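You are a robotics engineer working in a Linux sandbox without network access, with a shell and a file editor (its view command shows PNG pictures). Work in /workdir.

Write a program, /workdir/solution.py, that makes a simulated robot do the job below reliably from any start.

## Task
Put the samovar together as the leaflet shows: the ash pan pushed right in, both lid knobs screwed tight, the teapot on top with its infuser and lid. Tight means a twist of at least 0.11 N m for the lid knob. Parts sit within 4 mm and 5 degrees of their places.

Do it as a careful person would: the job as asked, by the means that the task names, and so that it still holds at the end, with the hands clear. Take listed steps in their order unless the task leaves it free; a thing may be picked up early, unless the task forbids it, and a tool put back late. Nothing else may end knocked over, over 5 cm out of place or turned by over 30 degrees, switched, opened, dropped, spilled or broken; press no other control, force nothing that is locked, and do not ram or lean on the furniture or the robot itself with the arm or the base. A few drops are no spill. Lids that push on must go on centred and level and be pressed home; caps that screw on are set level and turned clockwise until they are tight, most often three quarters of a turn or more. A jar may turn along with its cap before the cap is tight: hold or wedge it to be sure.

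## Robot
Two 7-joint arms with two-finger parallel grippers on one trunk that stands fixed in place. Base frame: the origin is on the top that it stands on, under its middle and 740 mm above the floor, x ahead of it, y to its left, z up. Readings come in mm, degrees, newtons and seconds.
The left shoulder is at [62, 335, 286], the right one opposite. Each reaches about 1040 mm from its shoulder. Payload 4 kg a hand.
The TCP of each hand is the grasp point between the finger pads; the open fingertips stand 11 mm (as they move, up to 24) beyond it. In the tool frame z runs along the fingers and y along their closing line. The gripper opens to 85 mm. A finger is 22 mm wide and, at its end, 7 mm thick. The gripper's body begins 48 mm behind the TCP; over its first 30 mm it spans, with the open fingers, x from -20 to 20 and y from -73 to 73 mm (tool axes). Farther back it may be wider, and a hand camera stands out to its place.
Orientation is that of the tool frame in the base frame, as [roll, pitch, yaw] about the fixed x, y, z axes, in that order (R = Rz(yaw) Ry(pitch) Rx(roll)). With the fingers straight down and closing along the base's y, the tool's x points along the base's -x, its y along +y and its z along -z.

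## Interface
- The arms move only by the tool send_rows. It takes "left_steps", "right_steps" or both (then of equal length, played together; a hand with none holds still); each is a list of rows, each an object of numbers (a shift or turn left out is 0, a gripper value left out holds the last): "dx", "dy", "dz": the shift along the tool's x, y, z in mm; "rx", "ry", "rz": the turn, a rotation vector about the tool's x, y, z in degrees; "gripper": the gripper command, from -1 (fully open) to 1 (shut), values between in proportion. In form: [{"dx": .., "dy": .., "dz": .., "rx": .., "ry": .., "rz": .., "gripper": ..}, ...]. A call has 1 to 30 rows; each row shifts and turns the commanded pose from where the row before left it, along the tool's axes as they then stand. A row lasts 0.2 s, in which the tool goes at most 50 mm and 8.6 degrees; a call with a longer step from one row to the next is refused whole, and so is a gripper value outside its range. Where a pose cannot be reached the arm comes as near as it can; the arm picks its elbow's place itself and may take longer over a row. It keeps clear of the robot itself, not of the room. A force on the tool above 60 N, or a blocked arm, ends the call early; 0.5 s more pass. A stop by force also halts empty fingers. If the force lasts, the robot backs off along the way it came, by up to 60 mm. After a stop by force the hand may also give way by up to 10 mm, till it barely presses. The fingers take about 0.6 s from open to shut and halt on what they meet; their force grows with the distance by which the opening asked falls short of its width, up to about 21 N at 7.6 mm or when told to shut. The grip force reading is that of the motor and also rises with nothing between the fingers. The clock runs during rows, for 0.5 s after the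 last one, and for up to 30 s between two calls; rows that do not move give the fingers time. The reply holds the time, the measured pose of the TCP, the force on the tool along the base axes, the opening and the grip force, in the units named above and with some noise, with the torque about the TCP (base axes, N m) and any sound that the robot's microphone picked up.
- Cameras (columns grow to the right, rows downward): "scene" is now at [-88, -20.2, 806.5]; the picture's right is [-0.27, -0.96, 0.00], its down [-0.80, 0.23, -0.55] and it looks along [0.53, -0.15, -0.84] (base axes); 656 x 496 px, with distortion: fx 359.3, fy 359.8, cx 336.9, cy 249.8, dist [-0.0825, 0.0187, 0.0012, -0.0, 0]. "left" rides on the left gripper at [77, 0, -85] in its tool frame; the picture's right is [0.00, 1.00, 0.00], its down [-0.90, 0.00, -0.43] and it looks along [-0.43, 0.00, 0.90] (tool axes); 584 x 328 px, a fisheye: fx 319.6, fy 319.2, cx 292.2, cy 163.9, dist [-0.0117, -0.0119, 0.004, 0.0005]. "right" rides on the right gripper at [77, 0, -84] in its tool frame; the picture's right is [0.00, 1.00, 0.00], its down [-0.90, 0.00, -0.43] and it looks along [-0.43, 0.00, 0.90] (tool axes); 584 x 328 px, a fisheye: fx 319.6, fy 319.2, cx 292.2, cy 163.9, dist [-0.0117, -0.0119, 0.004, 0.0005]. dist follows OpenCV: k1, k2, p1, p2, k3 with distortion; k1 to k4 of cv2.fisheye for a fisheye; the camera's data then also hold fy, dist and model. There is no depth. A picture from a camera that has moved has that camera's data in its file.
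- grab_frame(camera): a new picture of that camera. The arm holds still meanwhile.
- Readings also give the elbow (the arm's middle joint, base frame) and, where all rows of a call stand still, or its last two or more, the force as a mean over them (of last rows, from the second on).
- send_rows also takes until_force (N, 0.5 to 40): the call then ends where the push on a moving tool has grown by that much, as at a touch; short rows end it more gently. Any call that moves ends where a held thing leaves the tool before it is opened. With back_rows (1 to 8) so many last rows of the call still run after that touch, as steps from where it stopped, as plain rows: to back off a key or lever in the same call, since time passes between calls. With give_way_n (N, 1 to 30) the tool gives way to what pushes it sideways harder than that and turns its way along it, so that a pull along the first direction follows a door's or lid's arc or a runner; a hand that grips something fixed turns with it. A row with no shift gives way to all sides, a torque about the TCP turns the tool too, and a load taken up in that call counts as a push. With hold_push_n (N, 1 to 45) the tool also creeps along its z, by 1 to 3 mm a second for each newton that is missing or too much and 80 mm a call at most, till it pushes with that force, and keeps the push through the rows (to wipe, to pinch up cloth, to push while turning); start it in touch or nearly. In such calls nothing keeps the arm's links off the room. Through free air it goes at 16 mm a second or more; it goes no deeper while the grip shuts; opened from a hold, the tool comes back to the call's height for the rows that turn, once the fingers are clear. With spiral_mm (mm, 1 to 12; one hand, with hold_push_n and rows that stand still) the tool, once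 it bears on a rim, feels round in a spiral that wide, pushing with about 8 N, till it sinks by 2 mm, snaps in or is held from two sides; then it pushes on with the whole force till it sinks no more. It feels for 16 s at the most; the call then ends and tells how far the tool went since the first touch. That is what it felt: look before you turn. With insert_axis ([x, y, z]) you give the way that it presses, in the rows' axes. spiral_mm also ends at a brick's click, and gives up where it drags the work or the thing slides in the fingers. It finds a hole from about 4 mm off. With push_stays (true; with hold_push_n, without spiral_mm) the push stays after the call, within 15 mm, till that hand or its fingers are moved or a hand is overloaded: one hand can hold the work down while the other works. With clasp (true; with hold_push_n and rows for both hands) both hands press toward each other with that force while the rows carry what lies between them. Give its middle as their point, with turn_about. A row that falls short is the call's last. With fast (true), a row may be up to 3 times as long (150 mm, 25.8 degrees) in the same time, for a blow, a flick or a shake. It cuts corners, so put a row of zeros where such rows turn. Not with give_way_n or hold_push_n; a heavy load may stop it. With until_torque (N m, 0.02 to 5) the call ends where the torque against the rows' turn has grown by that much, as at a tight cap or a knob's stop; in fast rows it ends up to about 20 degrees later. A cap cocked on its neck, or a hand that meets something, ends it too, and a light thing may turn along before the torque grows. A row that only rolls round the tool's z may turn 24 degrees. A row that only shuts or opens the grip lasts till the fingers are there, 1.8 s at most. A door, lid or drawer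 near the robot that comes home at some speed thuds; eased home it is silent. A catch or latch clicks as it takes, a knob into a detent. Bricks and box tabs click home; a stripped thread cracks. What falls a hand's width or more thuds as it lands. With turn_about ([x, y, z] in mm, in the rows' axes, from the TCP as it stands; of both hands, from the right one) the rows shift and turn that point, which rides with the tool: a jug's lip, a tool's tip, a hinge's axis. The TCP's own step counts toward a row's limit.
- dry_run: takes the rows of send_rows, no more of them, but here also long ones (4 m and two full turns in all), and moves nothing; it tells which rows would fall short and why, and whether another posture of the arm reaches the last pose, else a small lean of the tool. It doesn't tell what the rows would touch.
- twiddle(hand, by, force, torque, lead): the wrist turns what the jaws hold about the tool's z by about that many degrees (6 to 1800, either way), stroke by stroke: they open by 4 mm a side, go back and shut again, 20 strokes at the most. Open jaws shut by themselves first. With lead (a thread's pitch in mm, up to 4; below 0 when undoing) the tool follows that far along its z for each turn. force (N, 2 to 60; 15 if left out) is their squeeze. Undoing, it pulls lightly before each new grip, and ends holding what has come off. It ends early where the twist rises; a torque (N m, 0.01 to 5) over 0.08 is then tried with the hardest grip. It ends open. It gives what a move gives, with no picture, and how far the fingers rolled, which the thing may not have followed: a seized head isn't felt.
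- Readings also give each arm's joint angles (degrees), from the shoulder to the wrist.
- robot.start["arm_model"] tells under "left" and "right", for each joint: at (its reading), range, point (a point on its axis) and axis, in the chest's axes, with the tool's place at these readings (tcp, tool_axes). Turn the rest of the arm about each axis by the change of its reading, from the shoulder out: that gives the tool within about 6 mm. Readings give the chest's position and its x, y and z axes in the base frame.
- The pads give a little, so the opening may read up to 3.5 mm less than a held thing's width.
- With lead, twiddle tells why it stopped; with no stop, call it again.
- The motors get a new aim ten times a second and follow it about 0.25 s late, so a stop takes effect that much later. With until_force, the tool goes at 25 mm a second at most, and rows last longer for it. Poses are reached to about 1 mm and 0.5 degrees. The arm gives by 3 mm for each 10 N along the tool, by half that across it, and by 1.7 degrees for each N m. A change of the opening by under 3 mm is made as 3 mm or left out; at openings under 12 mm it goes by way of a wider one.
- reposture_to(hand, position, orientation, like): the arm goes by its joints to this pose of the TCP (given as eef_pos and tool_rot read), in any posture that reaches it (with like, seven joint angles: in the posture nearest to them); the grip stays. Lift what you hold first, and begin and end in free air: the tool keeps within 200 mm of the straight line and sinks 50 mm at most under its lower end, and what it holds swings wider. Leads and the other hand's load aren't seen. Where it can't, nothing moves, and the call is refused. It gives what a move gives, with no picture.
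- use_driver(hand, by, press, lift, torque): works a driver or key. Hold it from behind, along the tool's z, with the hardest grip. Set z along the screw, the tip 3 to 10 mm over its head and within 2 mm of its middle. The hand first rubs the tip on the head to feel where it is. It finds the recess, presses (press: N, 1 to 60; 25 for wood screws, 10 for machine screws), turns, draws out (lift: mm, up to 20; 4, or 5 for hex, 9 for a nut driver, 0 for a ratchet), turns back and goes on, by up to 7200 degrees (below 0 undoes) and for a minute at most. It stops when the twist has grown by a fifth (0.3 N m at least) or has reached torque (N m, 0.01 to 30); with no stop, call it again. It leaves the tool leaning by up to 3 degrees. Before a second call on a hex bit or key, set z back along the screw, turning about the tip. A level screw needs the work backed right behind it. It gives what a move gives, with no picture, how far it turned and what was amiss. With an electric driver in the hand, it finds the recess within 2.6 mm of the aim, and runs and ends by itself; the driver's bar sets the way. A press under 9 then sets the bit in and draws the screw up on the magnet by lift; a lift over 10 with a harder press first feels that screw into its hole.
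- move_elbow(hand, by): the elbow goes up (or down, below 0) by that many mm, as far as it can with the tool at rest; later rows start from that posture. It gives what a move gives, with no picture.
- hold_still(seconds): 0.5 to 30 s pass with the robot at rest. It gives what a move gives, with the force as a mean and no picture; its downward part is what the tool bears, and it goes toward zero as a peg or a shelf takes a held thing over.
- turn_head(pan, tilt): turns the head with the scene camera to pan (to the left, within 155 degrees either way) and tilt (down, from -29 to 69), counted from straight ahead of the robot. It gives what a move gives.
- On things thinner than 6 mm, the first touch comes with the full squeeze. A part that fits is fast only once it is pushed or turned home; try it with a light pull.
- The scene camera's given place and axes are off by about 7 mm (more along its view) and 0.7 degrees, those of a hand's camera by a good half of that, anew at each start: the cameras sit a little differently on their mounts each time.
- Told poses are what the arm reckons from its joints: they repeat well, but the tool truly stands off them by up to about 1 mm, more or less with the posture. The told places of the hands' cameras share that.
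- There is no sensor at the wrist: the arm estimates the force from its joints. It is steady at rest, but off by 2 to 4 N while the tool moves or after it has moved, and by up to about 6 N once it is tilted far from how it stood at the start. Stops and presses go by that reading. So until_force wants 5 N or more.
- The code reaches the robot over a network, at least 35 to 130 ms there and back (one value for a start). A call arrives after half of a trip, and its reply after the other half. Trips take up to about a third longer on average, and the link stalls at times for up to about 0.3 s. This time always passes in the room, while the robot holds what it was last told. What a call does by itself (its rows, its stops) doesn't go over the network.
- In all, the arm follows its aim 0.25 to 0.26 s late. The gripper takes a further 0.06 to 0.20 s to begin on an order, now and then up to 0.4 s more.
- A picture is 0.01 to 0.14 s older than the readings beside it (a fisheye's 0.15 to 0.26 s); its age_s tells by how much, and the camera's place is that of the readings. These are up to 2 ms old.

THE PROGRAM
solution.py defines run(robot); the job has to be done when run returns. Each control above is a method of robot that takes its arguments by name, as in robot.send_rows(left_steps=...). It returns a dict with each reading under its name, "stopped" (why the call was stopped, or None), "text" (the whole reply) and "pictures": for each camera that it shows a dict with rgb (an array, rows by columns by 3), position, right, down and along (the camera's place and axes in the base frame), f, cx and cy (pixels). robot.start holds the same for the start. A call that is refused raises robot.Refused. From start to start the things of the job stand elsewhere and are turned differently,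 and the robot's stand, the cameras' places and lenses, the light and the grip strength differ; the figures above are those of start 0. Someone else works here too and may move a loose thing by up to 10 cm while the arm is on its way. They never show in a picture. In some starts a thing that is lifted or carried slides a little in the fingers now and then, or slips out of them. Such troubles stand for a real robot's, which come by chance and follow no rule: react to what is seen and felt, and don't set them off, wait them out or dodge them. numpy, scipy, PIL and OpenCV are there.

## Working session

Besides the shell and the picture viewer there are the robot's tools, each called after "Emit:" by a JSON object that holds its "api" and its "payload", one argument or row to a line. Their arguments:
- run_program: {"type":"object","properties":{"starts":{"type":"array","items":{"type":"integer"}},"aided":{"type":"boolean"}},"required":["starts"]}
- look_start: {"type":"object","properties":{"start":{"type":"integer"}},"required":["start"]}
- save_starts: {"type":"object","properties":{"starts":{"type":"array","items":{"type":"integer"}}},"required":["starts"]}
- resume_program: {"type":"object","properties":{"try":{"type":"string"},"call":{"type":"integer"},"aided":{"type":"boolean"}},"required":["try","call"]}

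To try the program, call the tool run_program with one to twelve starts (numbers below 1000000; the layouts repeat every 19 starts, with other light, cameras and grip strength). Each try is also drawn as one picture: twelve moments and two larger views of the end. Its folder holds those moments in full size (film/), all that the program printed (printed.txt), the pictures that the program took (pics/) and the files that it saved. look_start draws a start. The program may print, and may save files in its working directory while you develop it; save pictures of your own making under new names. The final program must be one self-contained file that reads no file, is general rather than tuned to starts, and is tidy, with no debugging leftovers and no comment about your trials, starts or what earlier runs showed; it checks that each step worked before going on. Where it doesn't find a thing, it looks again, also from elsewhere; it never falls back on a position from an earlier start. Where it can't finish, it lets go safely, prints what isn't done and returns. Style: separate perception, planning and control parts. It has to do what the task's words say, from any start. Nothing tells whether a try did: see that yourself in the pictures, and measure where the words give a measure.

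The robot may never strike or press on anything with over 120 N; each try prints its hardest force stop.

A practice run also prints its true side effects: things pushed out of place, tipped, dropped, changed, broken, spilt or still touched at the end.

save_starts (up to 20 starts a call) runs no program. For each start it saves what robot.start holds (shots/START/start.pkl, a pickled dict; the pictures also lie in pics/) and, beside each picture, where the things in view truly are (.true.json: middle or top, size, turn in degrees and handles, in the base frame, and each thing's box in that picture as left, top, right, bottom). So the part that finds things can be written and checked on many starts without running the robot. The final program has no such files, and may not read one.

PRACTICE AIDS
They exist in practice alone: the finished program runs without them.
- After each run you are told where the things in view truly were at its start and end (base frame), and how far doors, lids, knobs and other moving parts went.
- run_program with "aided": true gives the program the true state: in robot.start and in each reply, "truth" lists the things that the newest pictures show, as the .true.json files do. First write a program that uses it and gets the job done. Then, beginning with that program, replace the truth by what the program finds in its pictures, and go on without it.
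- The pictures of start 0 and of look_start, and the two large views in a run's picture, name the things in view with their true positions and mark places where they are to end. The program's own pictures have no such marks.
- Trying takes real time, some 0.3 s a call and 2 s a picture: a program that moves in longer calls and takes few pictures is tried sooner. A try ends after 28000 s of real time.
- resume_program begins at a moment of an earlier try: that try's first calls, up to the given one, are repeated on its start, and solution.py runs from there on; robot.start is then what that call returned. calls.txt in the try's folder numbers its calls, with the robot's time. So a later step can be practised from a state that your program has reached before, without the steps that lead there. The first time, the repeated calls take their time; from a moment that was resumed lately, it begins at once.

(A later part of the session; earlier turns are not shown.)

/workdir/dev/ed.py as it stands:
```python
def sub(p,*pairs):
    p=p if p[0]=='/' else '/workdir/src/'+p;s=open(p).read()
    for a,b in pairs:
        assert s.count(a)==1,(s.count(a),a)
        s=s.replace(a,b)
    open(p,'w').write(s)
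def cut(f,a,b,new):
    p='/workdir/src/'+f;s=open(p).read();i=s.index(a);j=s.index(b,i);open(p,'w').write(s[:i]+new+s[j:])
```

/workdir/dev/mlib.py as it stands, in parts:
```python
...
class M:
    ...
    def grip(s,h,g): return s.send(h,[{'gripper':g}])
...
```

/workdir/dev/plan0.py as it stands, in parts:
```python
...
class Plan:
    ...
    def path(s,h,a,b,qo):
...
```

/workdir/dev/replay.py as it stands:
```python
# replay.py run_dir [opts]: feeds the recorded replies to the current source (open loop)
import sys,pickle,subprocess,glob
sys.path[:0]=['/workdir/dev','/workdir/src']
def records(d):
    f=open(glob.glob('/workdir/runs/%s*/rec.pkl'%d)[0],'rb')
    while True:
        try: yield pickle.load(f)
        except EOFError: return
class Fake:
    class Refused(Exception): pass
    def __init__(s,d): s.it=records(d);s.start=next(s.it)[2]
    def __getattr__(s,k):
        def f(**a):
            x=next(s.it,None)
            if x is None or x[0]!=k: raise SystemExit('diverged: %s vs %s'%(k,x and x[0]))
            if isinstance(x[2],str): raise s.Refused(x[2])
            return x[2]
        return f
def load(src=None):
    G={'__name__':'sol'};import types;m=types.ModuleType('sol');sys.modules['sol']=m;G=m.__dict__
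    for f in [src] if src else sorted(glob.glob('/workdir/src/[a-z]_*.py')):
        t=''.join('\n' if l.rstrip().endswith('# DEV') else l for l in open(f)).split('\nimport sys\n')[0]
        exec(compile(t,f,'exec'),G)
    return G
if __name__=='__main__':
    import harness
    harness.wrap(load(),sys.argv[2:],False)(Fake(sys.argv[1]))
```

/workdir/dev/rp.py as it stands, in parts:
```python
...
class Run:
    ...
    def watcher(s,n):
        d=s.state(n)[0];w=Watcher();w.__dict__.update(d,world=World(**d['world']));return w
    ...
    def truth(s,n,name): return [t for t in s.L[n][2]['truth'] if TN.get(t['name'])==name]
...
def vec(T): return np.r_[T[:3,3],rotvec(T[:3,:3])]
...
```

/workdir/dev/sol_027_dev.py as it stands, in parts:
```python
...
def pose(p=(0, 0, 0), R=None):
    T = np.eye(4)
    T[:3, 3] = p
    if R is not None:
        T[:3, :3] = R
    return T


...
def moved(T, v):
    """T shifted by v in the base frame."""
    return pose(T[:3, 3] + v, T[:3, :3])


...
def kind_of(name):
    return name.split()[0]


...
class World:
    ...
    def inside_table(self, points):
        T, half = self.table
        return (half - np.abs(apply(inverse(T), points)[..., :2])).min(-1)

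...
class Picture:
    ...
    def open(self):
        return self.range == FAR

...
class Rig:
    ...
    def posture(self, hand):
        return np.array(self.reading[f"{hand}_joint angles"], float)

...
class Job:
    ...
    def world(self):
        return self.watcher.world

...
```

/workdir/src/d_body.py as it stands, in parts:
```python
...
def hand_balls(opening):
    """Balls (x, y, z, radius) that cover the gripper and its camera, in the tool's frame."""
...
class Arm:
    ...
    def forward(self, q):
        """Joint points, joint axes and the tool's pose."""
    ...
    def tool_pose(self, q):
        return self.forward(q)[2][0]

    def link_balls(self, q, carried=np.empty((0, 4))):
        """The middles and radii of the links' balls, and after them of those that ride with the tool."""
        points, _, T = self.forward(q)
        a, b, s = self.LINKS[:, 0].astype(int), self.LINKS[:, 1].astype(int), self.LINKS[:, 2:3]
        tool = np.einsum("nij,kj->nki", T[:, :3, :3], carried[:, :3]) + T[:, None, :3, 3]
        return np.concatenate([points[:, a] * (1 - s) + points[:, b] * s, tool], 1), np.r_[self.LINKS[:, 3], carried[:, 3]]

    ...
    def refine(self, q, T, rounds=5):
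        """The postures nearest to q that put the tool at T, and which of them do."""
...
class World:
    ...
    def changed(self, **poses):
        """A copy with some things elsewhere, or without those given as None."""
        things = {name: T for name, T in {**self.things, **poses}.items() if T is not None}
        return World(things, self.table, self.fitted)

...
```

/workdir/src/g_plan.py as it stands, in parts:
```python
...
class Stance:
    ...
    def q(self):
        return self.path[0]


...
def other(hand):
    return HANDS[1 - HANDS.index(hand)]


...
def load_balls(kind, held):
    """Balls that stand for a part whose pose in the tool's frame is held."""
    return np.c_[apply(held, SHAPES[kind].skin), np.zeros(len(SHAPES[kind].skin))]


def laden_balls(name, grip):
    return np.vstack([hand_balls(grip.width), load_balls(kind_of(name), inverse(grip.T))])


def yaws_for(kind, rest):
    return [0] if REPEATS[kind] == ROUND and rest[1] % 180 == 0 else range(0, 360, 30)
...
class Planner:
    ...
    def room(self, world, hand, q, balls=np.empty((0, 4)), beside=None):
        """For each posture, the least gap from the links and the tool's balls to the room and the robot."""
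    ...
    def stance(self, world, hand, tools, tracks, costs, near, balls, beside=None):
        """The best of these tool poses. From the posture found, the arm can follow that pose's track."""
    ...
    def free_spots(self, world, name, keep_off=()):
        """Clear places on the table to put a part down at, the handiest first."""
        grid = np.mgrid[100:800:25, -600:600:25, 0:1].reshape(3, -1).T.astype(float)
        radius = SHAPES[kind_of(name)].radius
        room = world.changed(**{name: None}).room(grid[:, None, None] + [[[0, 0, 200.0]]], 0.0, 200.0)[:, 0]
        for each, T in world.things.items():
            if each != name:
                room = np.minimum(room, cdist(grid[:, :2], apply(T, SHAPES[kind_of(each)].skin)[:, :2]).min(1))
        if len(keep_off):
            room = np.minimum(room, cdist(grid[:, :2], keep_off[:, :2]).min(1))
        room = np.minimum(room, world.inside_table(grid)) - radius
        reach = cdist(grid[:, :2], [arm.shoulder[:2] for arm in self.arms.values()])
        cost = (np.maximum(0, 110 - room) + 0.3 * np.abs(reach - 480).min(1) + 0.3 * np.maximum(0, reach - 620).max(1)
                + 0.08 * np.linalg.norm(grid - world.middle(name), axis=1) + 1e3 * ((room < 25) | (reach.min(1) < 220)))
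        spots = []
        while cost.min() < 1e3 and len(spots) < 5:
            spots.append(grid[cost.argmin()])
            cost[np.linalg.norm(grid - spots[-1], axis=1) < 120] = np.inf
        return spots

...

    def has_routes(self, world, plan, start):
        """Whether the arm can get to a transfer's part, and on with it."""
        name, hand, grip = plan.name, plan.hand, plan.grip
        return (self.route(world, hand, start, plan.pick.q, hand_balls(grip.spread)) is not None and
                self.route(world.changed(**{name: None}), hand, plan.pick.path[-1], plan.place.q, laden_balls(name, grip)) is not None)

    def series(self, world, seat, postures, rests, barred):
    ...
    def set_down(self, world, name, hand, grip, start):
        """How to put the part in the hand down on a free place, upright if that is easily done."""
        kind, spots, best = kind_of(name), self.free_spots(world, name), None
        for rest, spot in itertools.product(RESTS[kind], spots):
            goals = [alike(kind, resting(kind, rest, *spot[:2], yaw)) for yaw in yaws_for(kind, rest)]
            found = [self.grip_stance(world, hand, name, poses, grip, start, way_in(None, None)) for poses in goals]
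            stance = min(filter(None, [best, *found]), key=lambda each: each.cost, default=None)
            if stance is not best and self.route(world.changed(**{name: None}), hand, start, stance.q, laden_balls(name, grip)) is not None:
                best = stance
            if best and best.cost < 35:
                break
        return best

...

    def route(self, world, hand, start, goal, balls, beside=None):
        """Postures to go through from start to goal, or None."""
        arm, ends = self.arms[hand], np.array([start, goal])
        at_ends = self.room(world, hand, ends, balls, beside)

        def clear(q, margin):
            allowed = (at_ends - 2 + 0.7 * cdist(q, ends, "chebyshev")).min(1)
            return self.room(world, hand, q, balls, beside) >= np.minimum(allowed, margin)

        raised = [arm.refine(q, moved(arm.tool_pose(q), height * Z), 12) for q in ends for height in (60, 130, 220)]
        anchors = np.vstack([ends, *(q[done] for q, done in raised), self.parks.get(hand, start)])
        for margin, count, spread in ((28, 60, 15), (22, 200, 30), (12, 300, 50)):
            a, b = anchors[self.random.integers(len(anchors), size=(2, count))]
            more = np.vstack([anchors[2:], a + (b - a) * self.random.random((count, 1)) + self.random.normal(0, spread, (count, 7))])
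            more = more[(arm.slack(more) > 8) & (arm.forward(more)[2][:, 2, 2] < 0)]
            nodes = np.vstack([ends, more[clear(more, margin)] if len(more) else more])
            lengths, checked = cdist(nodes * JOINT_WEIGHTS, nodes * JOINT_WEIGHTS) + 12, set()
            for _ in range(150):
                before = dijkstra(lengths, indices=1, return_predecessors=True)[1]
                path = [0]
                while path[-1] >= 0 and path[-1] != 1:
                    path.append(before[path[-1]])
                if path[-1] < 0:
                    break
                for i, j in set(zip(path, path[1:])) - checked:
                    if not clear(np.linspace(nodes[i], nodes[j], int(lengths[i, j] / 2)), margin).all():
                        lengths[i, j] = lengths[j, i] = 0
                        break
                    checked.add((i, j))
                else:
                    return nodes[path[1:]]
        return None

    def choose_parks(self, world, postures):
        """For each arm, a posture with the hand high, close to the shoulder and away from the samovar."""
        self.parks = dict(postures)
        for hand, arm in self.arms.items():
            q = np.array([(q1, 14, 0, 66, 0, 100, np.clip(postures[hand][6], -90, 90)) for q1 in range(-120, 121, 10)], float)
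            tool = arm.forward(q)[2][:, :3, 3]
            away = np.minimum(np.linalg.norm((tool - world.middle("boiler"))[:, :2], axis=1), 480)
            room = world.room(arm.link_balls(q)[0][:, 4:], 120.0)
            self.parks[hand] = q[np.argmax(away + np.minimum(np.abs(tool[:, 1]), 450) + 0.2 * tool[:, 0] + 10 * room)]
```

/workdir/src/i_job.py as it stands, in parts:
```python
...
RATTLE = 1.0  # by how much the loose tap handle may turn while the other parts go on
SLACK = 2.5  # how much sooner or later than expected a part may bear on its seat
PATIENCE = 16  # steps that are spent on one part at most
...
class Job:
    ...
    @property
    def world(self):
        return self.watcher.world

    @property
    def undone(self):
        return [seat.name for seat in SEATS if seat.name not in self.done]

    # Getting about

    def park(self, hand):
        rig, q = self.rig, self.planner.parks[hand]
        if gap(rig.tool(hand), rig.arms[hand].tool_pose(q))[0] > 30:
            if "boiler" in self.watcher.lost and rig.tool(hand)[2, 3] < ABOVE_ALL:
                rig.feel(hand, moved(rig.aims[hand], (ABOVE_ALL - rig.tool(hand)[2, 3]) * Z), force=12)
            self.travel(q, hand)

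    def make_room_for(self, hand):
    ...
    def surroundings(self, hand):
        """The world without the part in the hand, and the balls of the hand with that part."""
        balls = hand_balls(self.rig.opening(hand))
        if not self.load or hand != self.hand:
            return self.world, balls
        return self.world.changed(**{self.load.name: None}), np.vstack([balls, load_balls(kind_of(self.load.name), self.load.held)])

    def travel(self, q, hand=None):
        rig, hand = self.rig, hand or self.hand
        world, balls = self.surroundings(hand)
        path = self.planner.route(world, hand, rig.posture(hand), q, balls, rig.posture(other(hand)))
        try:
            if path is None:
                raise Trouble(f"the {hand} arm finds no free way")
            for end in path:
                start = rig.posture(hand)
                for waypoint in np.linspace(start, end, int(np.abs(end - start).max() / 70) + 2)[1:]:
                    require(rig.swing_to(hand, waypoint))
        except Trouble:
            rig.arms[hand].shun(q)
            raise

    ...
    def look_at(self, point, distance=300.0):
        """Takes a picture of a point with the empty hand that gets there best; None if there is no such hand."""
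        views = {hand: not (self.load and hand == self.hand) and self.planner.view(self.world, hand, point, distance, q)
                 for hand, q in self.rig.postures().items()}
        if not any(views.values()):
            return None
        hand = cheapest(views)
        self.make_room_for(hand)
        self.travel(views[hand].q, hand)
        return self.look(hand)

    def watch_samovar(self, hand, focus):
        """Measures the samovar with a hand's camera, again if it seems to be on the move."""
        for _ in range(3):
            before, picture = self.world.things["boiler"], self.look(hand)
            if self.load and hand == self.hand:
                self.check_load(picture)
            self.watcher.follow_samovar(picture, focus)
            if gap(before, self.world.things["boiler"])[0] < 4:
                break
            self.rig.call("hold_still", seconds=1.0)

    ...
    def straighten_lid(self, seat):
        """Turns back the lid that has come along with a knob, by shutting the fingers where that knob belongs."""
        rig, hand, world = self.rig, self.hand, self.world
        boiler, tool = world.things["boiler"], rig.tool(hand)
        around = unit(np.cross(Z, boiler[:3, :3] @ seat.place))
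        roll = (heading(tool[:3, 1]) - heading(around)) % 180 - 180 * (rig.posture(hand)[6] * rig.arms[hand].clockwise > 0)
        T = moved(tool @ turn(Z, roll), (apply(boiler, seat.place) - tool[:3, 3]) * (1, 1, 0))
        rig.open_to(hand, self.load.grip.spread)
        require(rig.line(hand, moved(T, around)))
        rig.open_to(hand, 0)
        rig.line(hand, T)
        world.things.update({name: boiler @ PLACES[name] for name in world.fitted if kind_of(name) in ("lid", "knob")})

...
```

```bash
cd /workdir && W=200 dev/l 027_start182 40 170; cat > /tmp/t15.py <<'E'
from rp import *
R=Run('027_start182')
w=R.watcher(121)
print(w.world.table)
for n,T in w.world.things.items(): print(n,vec(T).round())
E
dev/py /tmp/t15.py
```

```text
[46] mount left [-0.17 -0.98 -6.15 -0.25 0.2 -0.28] [(0.67), (0.77), (0.81), (0.72)] <boiler [-0.7 0.6 -0] yaw -0.4 tilt 0.0/0>
[57] mount right [-0.19 2.78 2.03 0.49 0.05 -0.25] [(0.83), (0.84), (0.8), (0.85)] <boiler [-1 0.8 -0] yaw -0.4 tilt 0.0/0>
[60] mount scene [-1.67 -5.48 0.08 -0.2 -0.26 -0.13]
[60] room [1312 824] drawings 6.7 [277 534] <leaflet [1.7 -1.2 3.9] yaw -1.0 tilt 0.0/0> <boiler est-true [-1 0.8 -0] yaw -0.4 tilt 0.0/0>
[60] review scene changed ['teapot new', 'block new', 'pan new', 'ring new', 'potlid new', 'insert new', 'handle new', 'infuser new'] missing ['knob 1', 'knob 2']
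[60] review left changed ['knob 1 new', 'knob 2 new'] missing []
[60] mount scene [-4.65 -5.47 4.74 -0.2 0 -0.08]
[60] review scene changed ['teapot new', 'potlid new'] missing ['knob 1']
[60] LOOK AT [276.73 534.84 136.88]
[62] room [1304 832] drawings 10.2 [280 530] <leaflet [4.4 -5.3 3.9] yaw -0.0 tilt 0.0/0> <boiler est-true [-1 0.8 -0] yaw -0.4 tilt 0.0/0>
[63] LOOK AT [640 150 12]
[65] LOOK AT [80 255 12]
[68] TAKE pan left seat lean -30 w 14 cost 64 [32 60 0 54 15 92 27] [8 43 0 92 -27 65 -40]
[74] measure pan [503.9 186.1 13.9] 0.99/0.75/0.94 0.69/0.76/0.93 <pan [-0.1 0.1 -0.1] yaw 0.0 tilt 0.0/0>
[100] pan short 0.1
[107] inspect pan off [-0.14 -0.56 0 0 0 0.18] 0.54/0.62/0.96 0.71/0.70/0.94 <pan [-0.6 -1 -0.4] yaw 0.6 tilt 0.0/1>
[108] LOOK AT [115 -305 12]
[112] review right changed ['knob 2 11'] missing ['knob 1']
[112] LOOK AT [-25 -60 12]
[116] LOOK AT [334.16 -106.63 23.45]
[121] Trouble: there is no way to bring the handle to its seat
[122] LOOK AT [465 500 12]
[126] LOOK AT [-95 115 12]
[131] review left changed ['knob 1 new'] missing []
[131] TAKE handle left table [528 169] lean -20 w 15.315129313860858 cost 24 [72 54 12 61 2 82 36] [33 48 13 75 3 74 38]
[141] measure handle [335 -106.6 23.4] 1.00/0.65/0.85 1.00/0.72/0.88 <handle [0 0.4 -0.6] yaw -0.7 tilt 0.0/0>
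[147] Trouble: stopped (left hand): the held thing left the tool; the commanded pose is now the measured one
[148] LOOK AT [535 10 12]
[150] review left changed ['knob 1 431'] missing ['handle']
[150] LOOK AT [325 185 12]
[152] LOOK AT [220 -235 12]
[155] LOOK AT [780 325 12]
[158] LOOK AT [-25 -165 12]
[161] review left changed ['handle 231'] missing []
[161] LOOK AT [353.57 -170.8 11.88]
[166] Trouble: there is no way to bring the handle to its seat
[167] LOOK AT [465 80 12]
[169] LOOK AT [115 -340 12]
(array([[  0.74,  -0.67,   0.  , 280.91],
       [  0.67,   0.74,   0.  , 226.02],
       [  0.  ,   0.  ,   1.  ,   0.  ],
       [  0.  ,   0.  ,   0.  ,   1.  ]]), array([652., 416.]))
mast [0. 0. 0. 0. 0. 0.]
head [0. 0. 0. 0. 0. 0.]
boiler [342.   9.   0.   0.  -0. 138.]
leaflet [280. 530.   0.   0.   0.  26.]
wall [ -4. 543.   0.   0.   0.  42.]
lid [ 105. -139.    0.    0.    0.  111.]
block [ 355. -214.   -0.    0.   -0.   57.]
pan [389.  62.  16.   0.   0. 139.]
ring [257. 169.   0.  -0.  -0.   0.]
insert [172. 136.  -0.   0.   0.  -0.]
handle [ 335. -107.   -0.   -0.    0.   -8.]
infuser [647. 276.  -0.  -0.   0.   0.]
knob 2 [ 468. -159.   10.  -50.   79.   50.]
teapot [599. 433.  -0.  -0.  -0. 138.]
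potlid [816. 235.   0.   0.  -0.  -0.]
```

View /workdir/runs/027_start182/film.png

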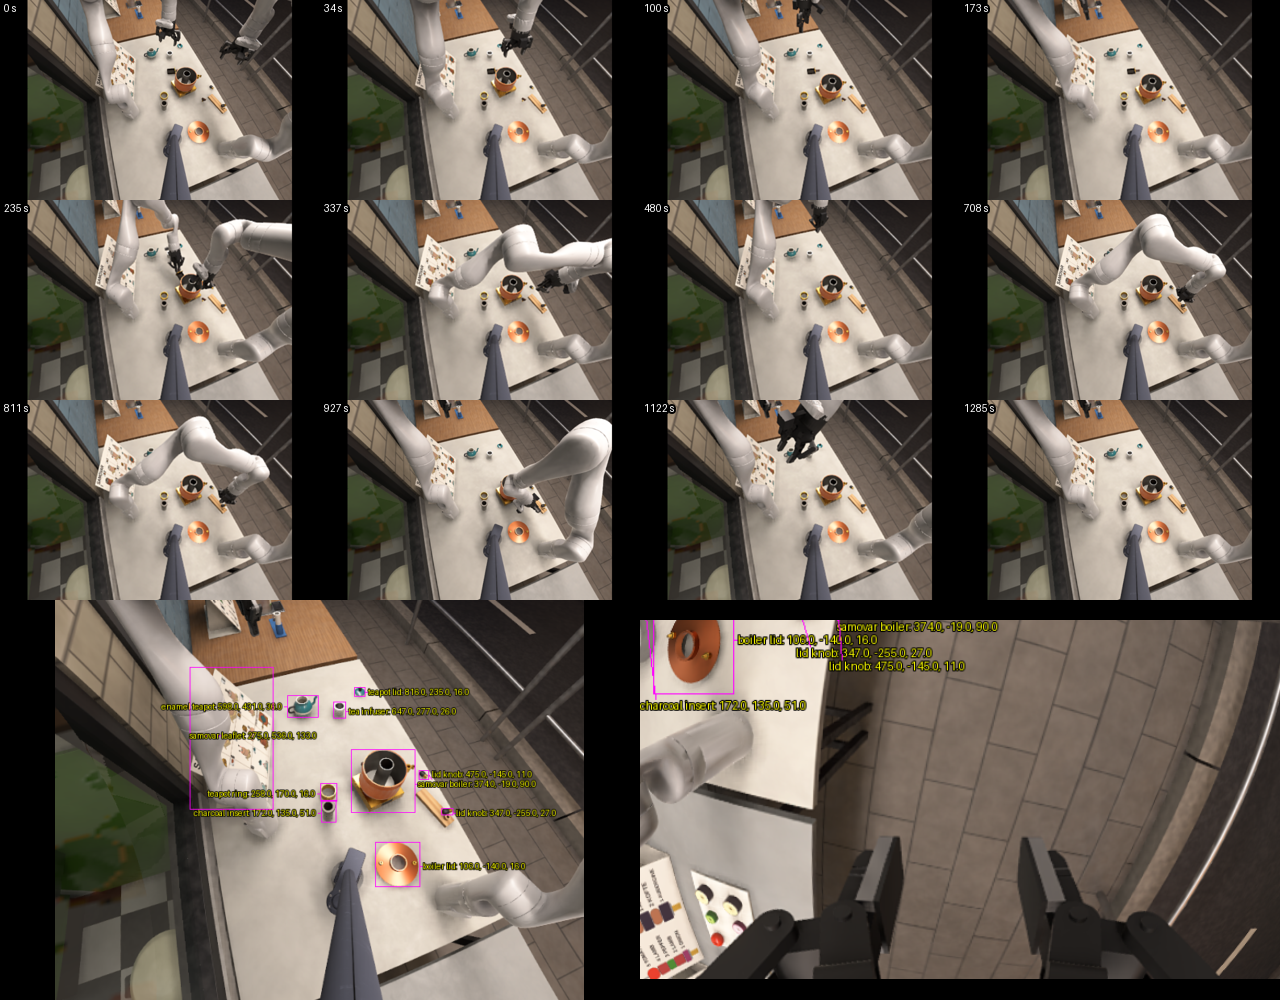

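```bash
cd /workdir && cat dev/simplan.py; cat dev/tw.py; cat src/a_base.py | sed -n 1,109p; ls runs
```

```text
from tw import *
from e_camera import *
np.set_printoptions(suppress=True,linewidth=200)
tabs=pickle.load(open('/workdir/dev/tables.pkl','rb'))
def world_of(s):
    th=truth_things(s)
    w=World();w.things.update(th);w.table=tabs[s];w.things['wall']=wall_behind(w.table,th['leaflet']);return w
def sim(s,w=None,verbose=True):
    st=pickle.load(open(f'/workdir/shots/{s}/start.pkl','rb'));A=arms_of(st)
    w=w or world_of(s);P=Planner(A);q={h:np.array(st[h+'_joint angles']) for h in HANDS}
    P.choose_parks(w,q);print('==',s,'boiler',w.things['boiler'][:2,3].round(),'slot faces',round(heading(-w.things['boiler'][:3,1])),'leaflet',w.things['leaflet'][:2,3].round(),'parks',P.parks['left'][0],P.parks['right'][0]);q=dict(P.parks);tot=0;bad=0
    for seat in SEATS[:1] if sys.argv[1]=='p' else SEATS:
        if seat.name not in w.things: continue
        goal=w.things['boiler']@pose(seat.place)
        for k in range(7):
            t0=time.time();name=seat.name
            if name=='pan' and not P.seat_is_free(w,seat,85):
                sh=P.shunt(w,seat,q,75)
                if sh:
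                    print('  SHUNT',sh[0],sh[1].q.round(),(sh[2][-1]-sh[2][0])[:2,3].round(),round(wrap(heading(sh[2][-1][:3,0])-heading(sh[2][0][:3,0]))),'%.1f s'%(time.time()-t0));w.things['boiler']=sh[2][-1];continue
                print('  no shunt %.1f s'%(time.time()-t0))
            t=P.next_transfer(w,seat,q)
            if t is None:
                r=P.make_way(w,seat,q)
                if r is None: print('  NO PLAN',name,round(time.time()-t0,1));bad+=1;break
                t=r;name=t.name
            t1=time.time();h=t.hand;o=other(h)
            r0=P.route(w,o,q[o],P.parks[o],hand_balls(85),q[h]) if np.abs(q[o]-P.parks[o]).max()>1 else [q[o]]
            tt=0 if r0 is None else np.abs(np.diff([q[o],*r0],axis=0)).max(1).sum()
            q[o]=P.parks[o]
            r1=P.route(w,h,q[h],t.pick.q,hand_balls(t.grip.spread))
            w2=w.changed(**{name:None})
            r2=P.route(w2,h,t.pick.path[-1],t.place.q,np.vstack([hand_balls(t.grip.width),load_balls(kind_of(name),inverse(t.grip.T))]))
            L=[None if r is None else (len(r),int(np.abs(np.diff([a,*r],axis=0)).max(1).sum())) for a,r in ((q[h],r1),(t.pick.path[-1],r2))]
            tot+=tt+sum(l[1] for l in L if l);fail=r0 is None or None in L
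            w.things[name]=t.place.T@inverse(t.grip.T);q[h]=t.place.path[-1];bad+=fail
            if verbose or fail or t.cost>80 or t1-t0>6 or (not t.seated and 'knob' not in name): print('  %-8s %-5s %s lean %4d cost %3d (%2d %2d) %s  plan %.1f route %.1f'%(name,h,'seat' if t.seated else str(w.middle(name).round()),t.grip.lean,t.cost,t.pick.cost,t.place.cost,L,t1-t0,time.time()-t1),t.pick.q.round(),t.place.q.round(),'ROUTEFAIL' if fail else '')
            if t.place.brace: print('     brace',round(t.place.brace.cost),t.place.brace.q.round(),'y',round(t.grip.T[1,3]),'route',P.route(w.changed(pan=None),o,q[o],t.place.brace.q,hand_balls(60),t.place.q) is not None)
            if t.seated: break
        w.fitted.add(seat.name)
    print('  joint travel time',round(tot/15),'bad',bad)
if __name__=='__main__':
    for s in map(int,sys.argv[2:]): sim(s,verbose=sys.argv[1] in 'vp')
# truth world for planner tests
import sys,json,pickle,time
sys.path[:0]=['/workdir/src','/workdir/dev']
from g_plan import *
NAMES={'samovar boiler':'boiler','ash pan':'pan','tap handle':'handle','charcoal insert':'insert','boiler lid':'lid','teapot ring':'ring','enamel teapot':'teapot','tea infuser':'infuser','teapot lid':'potlid','lid knob':'knob','small parts block':'block','samovar leaflet':'leaflet'}
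def truth_pose(t):
    k=NAMES[t['name']]
    R=rotation(Z,t['yaw'])@rotation(X,t['tilt'])
    return pose(np.array(t['centre'])-R@SHAPES[k].centre,R)
def truth_things(s):
    th={}
    for c in ('scene','left','right'):
        for t in json.load(open(f'/workdir/shots/{s}/pics/000_{c}.true.json'))['things']:
            th[t['name'],tuple(t['centre'])]=t
    out={};n=0
    for t in th.values():
        k=NAMES[t['name']]
        if k=='knob': n+=1;k+=' %d'%n
        out[k]=truth_pose(t)
    return out
def arms_of(st):
    ch=pose(st['chest position'],np.array(st['chest axes']).T)
    return {h:Arm(st['arm_model'][h],ch) for h in HANDS}
"""Assembles the samovar as its leaflet shows.

Lengths are in mm, angles in degrees and poses are 4 x 4 matrices in the base frame.
The file has five parts: geometry, models, perception, planning and control; the job comes last.
"""
import copy
import itertools
from collections import Counter
from dataclasses import astuple, dataclass, field, replace

import cv2
import numpy as np
from numpy.linalg import inv as inverse
from scipy import ndimage
from scipy.sparse.csgraph import dijkstra
from scipy.spatial.distance import cdist
from scipy.spatial.transform import Rotation

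# ======================================================================================
# Geometry
# ======================================================================================

X, Y, Z = np.eye(3)
HANDS = ("left", "right")


class Trouble(Exception):
    """A step did not go as planned."""


def first(items):
    return items[0]


def unit(v):
    v = np.asarray(v, float)
    return v / (np.linalg.norm(v, axis=-1, keepdims=True) + 1e-12)


def wrap(angle, period=360.0):
    return (angle + period / 2) % period - period / 2


def rotation(axis, angle):
    return Rotation.from_rotvec(unit(axis) * angle, degrees=True).as_matrix()


def rotvec(R):
    return Rotation.from_matrix(R).as_rotvec(degrees=True)


def pose(p=(0, 0, 0), R=None):
    T = np.eye(4)
    T[:3, 3] = p
    if R is not None:
        T[:3, :3] = R
    return T


def shift(x=0.0, y=0.0, z=0.0):
    return pose((x, y, z))


def turn(axis, angle):
    return pose(R=rotation(axis, angle))


def apply(T, points):
    return np.asarray(points, float) @ T[:3, :3].T + T[:3, 3]


def moved(T, v):
    """T shifted by v in the base frame."""
    return pose(T[:3, 3] + v, T[:3, :3])


def heading(v):
    return float(np.degrees(np.arctan2(v[1], v[0])))


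def angle_between(a, b):
    return float(np.degrees(np.arccos(np.clip(unit(a) @ unit(b), -1, 1))))


def gap(A, B):
    """Distance and angle between two poses."""
    return np.linalg.norm(A[:3, 3] - B[:3, 3]), np.linalg.norm(rotvec(A[:3, :3].T @ B[:3, :3]))


def between(A, B, s):
    R = A[:3, :3] @ Rotation.from_rotvec(s * rotvec(A[:3, :3].T @ B[:3, :3]), degrees=True).as_matrix()
    return pose(A[:3, 3] + s * (B[:3, 3] - A[:3, 3]), R)


def frame(p, z, x):
    """The pose at p with that z axis and its x axis as near to x as can be."""
    z = unit(z)
    x = unit(x - z * (z @ x))
    return pose(p, np.column_stack([x, np.cross(z, x), z]))


def swing(a, b):
    """The least rotation that takes direction a to direction b."""
    return rotation(np.cross(a, b), angle_between(a, b))


def upright(T, z):
    """T set straight and brought to that height."""
    return pose([*T[:2, 3], z], swing(T[:3, 2], Z) @ T[:3, :3])
002_start1
003_start5
004_start5
005_start17
006_start17
007_start9
008_start4
009_start4
010_start4
011_start4
012_start4
013_start2
013_start4
014_start2
015_start2
016_start2
017_start13
018_start11
018_start8
019_start11
020_start11
020_start2
020_start4
020_start8
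021_start11
021_start3
021_start4
021_start8
022_start0
022_start1
022_start5
022_start6
023_start104
023_start96
024_start114
024_start116
024_start119
024_start120
024_start121
024_start124
025_start139
025_start143
025_start145
025_start146
025_start147
025_start148
025_start149
025_start150
025_start151
026_start158
026_start161
026_start162
026_start164
026_start165
026_start166
026_start167
026_start168
026_start169
026_start170
027_start171
027_start172
027_start173
027_start174
027_start175
027_start176
027_start177
027_start178
027_start179
027_start180
027_start181
027_start182
```

```bash
cd /workdir && cat > /tmp/t16.py <<'E'
from rp import *
import os
for d in sorted(os.listdir('/workdir/runs')):
    if d[:3] not in sys.argv[1:]: continue
    try: R=Run(d)
    except Exception as e: continue
    tr=open(R.d+'/trace.txt').read() if os.path.exists(R.d+'/trace.txt') else open(R.d+'/printed.txt').read()
    takes=[(int(m[0]),m[1]) for m in re.findall(r'\[(\d+) t\d+ c\d+\] TAKE (.*?) lean',tr)]
    for n,(k,a,r) in enumerate(R.L):
        if isinstance(r,str) or not r.get('stopped') or 'left the tool' not in r['stopped']: continue
        h='left' if 'left hand' in r['stopped'] else 'right'
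        g=max(m for m in range(n) if R.L[m][0]=='send_rows' and R.L[m][1].get(h+'_steps',[{}])[0].get('gripper')==1)
        w=R.watcher(n);p=np.array(r[h+'_eef_pos']);p0=np.array(R.L[g][2][h+'_eef_pos'])
        name=[t for m,t in takes if m<n][-1];kind=name.split()[0]
        land=None
        for m in range(n,min(n+30,len(R.L))):
            if R.L[m][0]=='grab_frame' and R.L[m][2].get('truth') and R.truth(m,kind):
                t=min(R.truth(m,kind),key=lambda t:np.linalg.norm(t['centre'][:2]-p[:2]));land=(round(np.linalg.norm(t['centre'][:2]-p[:2])),t['centre'][2],t['tilt']);break
        print(d[-3:],n,name[:22].ljust(22),k[:4],'calls',n-g,'dt %.1f'%(r['time_s']-R.L[g][2]['time_s']),'moved %.0f'%np.linalg.norm((p-p0)[:2]),'z %.0f'%p[2],'edge %.0f'%w.world.inside_table(p),'landed',land)
E
dev/py /tmp/t16.py 020 021 022 024 025 026 027 2>&1 | tail -40
```

```text
rt3 251 knob 1 left table [ 13 repo calls 4 dt 6.3 moved 96 z 90 edge 232 landed (111, 11.0, 84)
rt4 40 pan left table [524. 1 repo calls 3 dt 2.9 moved 0 z 101 edge 135 landed (24, 14.0, 0)
rt4 207 knob 1 left table [ 19 repo calls 3 dt 3.8 moved 7 z 176 edge 110 landed (90, 27.0, 90)
rt4 393 ring left seat         repo calls 3 dt 5.4 moved 240 z 339 edge 162 landed (59, 29.0, 90)
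rt0 109 pan right table [330.  send calls 2 dt 2.2 moved 1 z 97 edge 85 landed (33, 14.0, 0)
rt0 346 handle left table [300 send calls 2 dt 2.3 moved 0 z 98 edge 360 landed None
120 155 handle right seat      send calls 2 dt 2.5 moved 0 z 122 edge 73 landed (568, -396.0, 97)
124 59 pan left seat          repo calls 3 dt 4.7 moved 175 z 251 edge 111 landed (114, 14.0, 173)
124 322 pan left seat          repo calls 56 dt 80.1 moved 4 z 101 edge 159 landed (73, 14.0, 1)
139 304 knob 2 left table [425 send calls 2 dt 2.5 moved 0 z 115 edge 245 landed (4, 27.0, 90)
148 421 knob 2 left table [141 repo calls 4 dt 6.6 moved 237 z 105 edge 257 landed (78, 11.0, 90)
148 439 knob 2 left table [446 repo calls 4 dt 6.6 moved 32 z 101 edge 242 landed (169, 11.0, 90)
148 482 knob 2 left table [467 repo calls 4 dt 8.3 moved 21 z 103 edge 177 landed (234, 15.0, 108)
149 52 pan left seat          send calls 2 dt 2.4 moved 0 z 99 edge 214 landed (31, 14.0, 0)
151 68 pan left table [510.   repo calls 4 dt 7.6 moved 60 z 101 edge 183 landed (25, 14.0, 0)
151 387 knob 2 left seat       repo calls 3 dt 4.0 moved 0 z 186 edge 135 landed (107, 11.0, 85)
151 549 infuser left seat      send calls 2 dt 2.4 moved 0 z 133 edge 315 landed (39, 23.0, 80)
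164 71 pan right table [490.  send calls 5 dt 7.3 moved 151 z 47 edge 80 landed (44, 14.0, 0)
171 469 infuser right seat     send calls 2 dt 2.3 moved 2 z 85 edge 190 landed (15, 26.0, 0)
172 66 pan left seat          send calls 2 dt 2.5 moved 0 z 102 edge 360 landed (38, 14.0, 0)
172 179 lid left seat          send calls 2 dt 2.4 moved 0 z 107 edge 341 landed (4, 16.0, 0)
174 280 knob 2 left table [158 repo calls 3 dt 4.6 moved 61 z 91 edge 124 landed (101, 11.0, 90)
174 318 knob 2 left table [ 21 repo calls 3 dt 3.8 moved 15 z 95 edge 258 landed (81, 11.0, 90)
180 221 knob 1 left seat       send calls 2 dt 1.7 moved 1 z 60 edge 122 landed (1, 17.0, 0)
180 373 teapot left seat       repo calls 3 dt 4.1 moved 105 z 210 edge 198 landed (181, 40.0, 97)
182 147 handle left table [528 repo calls 3 dt 4.2 moved 223 z 197 edge -5 landed (159, -695.0, 123)
```

```bash
cd /workdir && cat > /tmp/e.py <<'E'
from ed import *
sub('g_plan.py',
('''    def route(self, world, hand, start, goal, balls, beside=None):
        """Postures to go through from start to goal, or None."""
        arm, ends = self.arms[hand], np.array([start, goal])
        at_ends = self.room(world, hand, ends, balls, beside)

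        def clear(q, margin):
            allowed = (at_ends - 2 + 0.7 * cdist(q, ends, "chebyshev")).min(1)
            return self.room(world, hand, q, balls, beside) >= np.minimum(allowed, margin)

        raised = [arm.refine(q, moved(arm.tool_pose(q), height * Z), 12) for q in ends for height in (60, 130, 220)]
        anchors = np.vstack([ends, *(q[done] for q, done in raised), self.parks.get(hand, start)])
        for margin, count, spread in ((28, 60, 15), (22, 200, 30), (12, 300, 50)):
''','''    def route(self, world, hand, start, goal, balls, beside=None, laden=False):
        """Postures to go through from start to goal, or None. A load is kept away from the table's edge."""
        arm, ends, halfway = self.arms[hand], np.array([start, goal]), (start + goal) / 2
        at_ends, places = self.room(world, hand, ends, balls, beside), arm.tool_places(ends)
        inland = min(world.inside_table(places).min(), 200) if laden else -np.inf

        def clear(q):
            allowed = np.minimum((at_ends - 2 + 0.7 * cdist(q, ends, "chebyshev")).min(1), margin)
            return (self.room(world, hand, q, balls, beside) >= allowed) & (world.inside_table(arm.tool_places(q)) > inland - stray)

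        bases = [(start, places[0]), (goal, places[1]), (halfway, places.mean(0) - 60 * Z)]
        raised = [arm.refine(q, pose(place + height * Z, arm.tool_pose(q)[:3, :3]), 12) for q, place in bases for height in (60, 130, 220)]
        anchors = np.vstack([ends, *(q[done] for q, done in raised), self.parks.get(hand, start)])
        for margin, stray, count, spread in ((28, 15, 60, 15), (22, 30, 200, 30), (12, np.inf, 300, 50)):
'''),
('more[clear(more, margin)]','more[clear(more)]'),
('int(lengths[i, j] / 2)), margin).all()','int(lengths[i, j] / 2))).all()'),
('''        name, hand, grip = plan.name, plan.hand, plan.grip
        return (self.route(world, hand, start, plan.pick.q, hand_balls(grip.spread)) is not None and
                self.route(world.changed(**{name: None}), hand, plan.pick.path[-1], plan.place.q, laden_balls(name, grip)) is not None)
''','''        return (self.route(world, plan.hand, start, plan.pick.q, hand_balls(plan.grip.spread)) is not None and
                self.can_carry(world, plan.name, plan.hand, plan.grip, plan.pick.path[-1], plan.place.q))
'''),
('''    def has_routes(self''','''    def can_carry(self, world, name, hand, grip, start, goal):
        balls = np.vstack([hand_balls(grip.width), load_balls(kind_of(name), inverse(grip.T))])
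        return self.route(world.changed(**{name: None}), hand, start, goal, balls, laden=True) is not None

    def has_routes(self'''),
('''self.route(world.changed(**{name: None}), hand, start, stance.q, laden_balls(name, grip)) is not None:''','''self.can_carry(world, name, hand, grip, start, stance.q):'''),
('''def laden_balls(name, grip):
    return np.vstack([hand_balls(grip.width), load_balls(kind_of(name), inverse(grip.T))])


''',''),
('tool = arm.forward(q)[2][:, :3, 3]','tool = arm.tool_places(q)'),
('''        cost = (np.maximum(0, 110 - room) + 0.3 * np.abs(reach - 480).min(1) + 0.3 * np.maximum(0, reach - 620).max(1)
                + 0.08''','''        cost = (np.maximum(0, 110 - room) + 0.3 * np.maximum(0, 220 - world.inside_table(grid))
                + 0.3 * np.abs(reach - 480).min(1) + 0.3 * np.maximum(0, reach - 620).max(1)
                + 0.08'''),
)
sub('d_body.py',('''    def link_balls(''','''    def tool_places(self, q):
        return self.forward(q)[2][:, :3, 3]

    def link_balls('''))
sub('i_job.py',
('''        if not self.load or hand != self.hand:
            return self.world, balls''','''        if not self.is_laden(hand):
            return self.world, balls'''),
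('q, balls, rig.posture(other(hand)))\n        try','q, balls, rig.posture(other(hand)), self.is_laden(hand))\n        try'),
('not (self.load and hand == self.hand) and','not self.is_laden(hand) and'),
('''            if self.load and hand == self.hand:
                self.check_load''','''            if self.is_laden(hand):
                self.check_load'''),
('''    # Getting about
''','''    def is_laden(self, hand):
        return self.load is not None and hand == self.hand

    # Getting about
'''),
('moved(T, around)','moved(T, LID_PLAY * around)'),
('''SLACK = 2.5 ''','''LID_PLAY = 2.4  # how far the lid slides along with a knob before it turns
SLACK = 2.5 '''),
)
E
dev/py /tmp/e.py; grep -n "laden_balls" -r src dev/*.py | head
python3 - <<'E'
s=open('/workdir/dev/simplan.py').read()
s=s.replace("inverse(t.grip.T))]))\n","""inverse(t.grip.T))]),laden=LADEN)
            if r2 is not None:
                qq=np.vstack([np.linspace(a,b,int(np.abs(a-b).max())+2) for a,b in zip([t.pick.path[-1],*r2],r2)]);pp=A[h].tool_places(qq);e=w.inside_table(pp)
                EDGE.append((s,name,round(min(e[0],e[-1])),round(e.min()),len(qq),round(pp[:,2].max()),len(r2)))
""")
s=s.replace("def world_of","import os;LADEN=not os.environ.get('NL');EDGE=[]\ndef world_of")
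s+="""    print([e for e in EDGE if e[3]<min(e[2],200)-16]);print('deg',np.mean([e[4] for e in EDGE]),'z',np.mean([e[5] for e in EDGE]),'legs',np.mean([e[6] for e in EDGE]),len(EDGE))\n"""
open('/workdir/dev/simplan.py','w').write(s)
E
(NL=1 timeout 560 dev/py dev/simplan.py q 0 1 2 3 4 5 6 7 8 9 10 11 12 13 14 15 16 17 18 > /tmp/a.txt 2>&1 &  timeout 560 dev/py dev/simplan.py q 0 1 2 3 4 5 6 7 8 9 10 11 12 13 14 15 16 17 18 > /tmp/b.txt 2>&1; wait); tail -n 2 /tmp/a.txt /tmp/b.txt; grep -c "bad 0" /tmp/a.txt /tmp/b.txt
```

```text
dev/sol_021.py:1557:def laden_balls(name, grip):
dev/sol_021.py:1759:                self.route(world.changed(**{name: None}), hand, plan.pick.path[-1], plan.place.q, laden_balls(name, grip)) is not None)
dev/sol_021.py:1809:            if stance is not best and self.route(world.changed(**{name: None}), hand, start, stance.q, laden_balls(name, grip)) is not None:
dev/sol_023.py:1603:def laden_balls(name, grip):
dev/sol_023.py:1802:                self.route(world.changed(**{name: None}), hand, plan.pick.path[-1], plan.place.q, laden_balls(name, grip)) is not None)
dev/sol_023.py:1863:            if stance is not best and self.route(world.changed(**{name: None}), hand, start, stance.q, laden_balls(name, grip)) is not None:
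dev/sol_027_dev.py:1706:def laden_balls(name, grip):
dev/sol_027_dev.py:1905:                self.route(world.changed(**{name: None}), hand, plan.pick.path[-1], plan.place.q, laden_balls(name, grip)) is not None)
dev/sol_027_dev.py:1966:            if stance is not best and self.route(world.changed(**{name: None}), hand, start, stance.q, laden_balls(name, grip)) is not None:
==> /tmp/a.txt <==

==> /tmp/b.txt <==
/tmp/a.txt:0
/tmp/b.txt:0
```

```bash
cd /workdir && export PYTHONUNBUFFERED=1; cat dev/py; (NL=1 dev/py dev/simplan.py q 0 1 2 3 4 5 6 7 8 9 10 11 12 13 14 15 16 17 18 > /tmp/a.txt 2>&1 &  dev/py dev/simplan.py q 0 1 2 3 4 5 6 7 8 9 10 11 12 13 14 15 16 17 18 > /tmp/b.txt 2>&1; wait); tail -n 2 /tmp/a.txt /tmp/b.txt; grep -c "bad 0" /tmp/a.txt /tmp/b.txt
```

```text
#!/bin/bash
PYTHONPATH=/workdir/dev:/workdir/src:$PYTHONPATH exec python3 "$@"
Still running in the background as job /tmp/bash_jobs.1000/77f7b326d3f6 (pid 7119).
```

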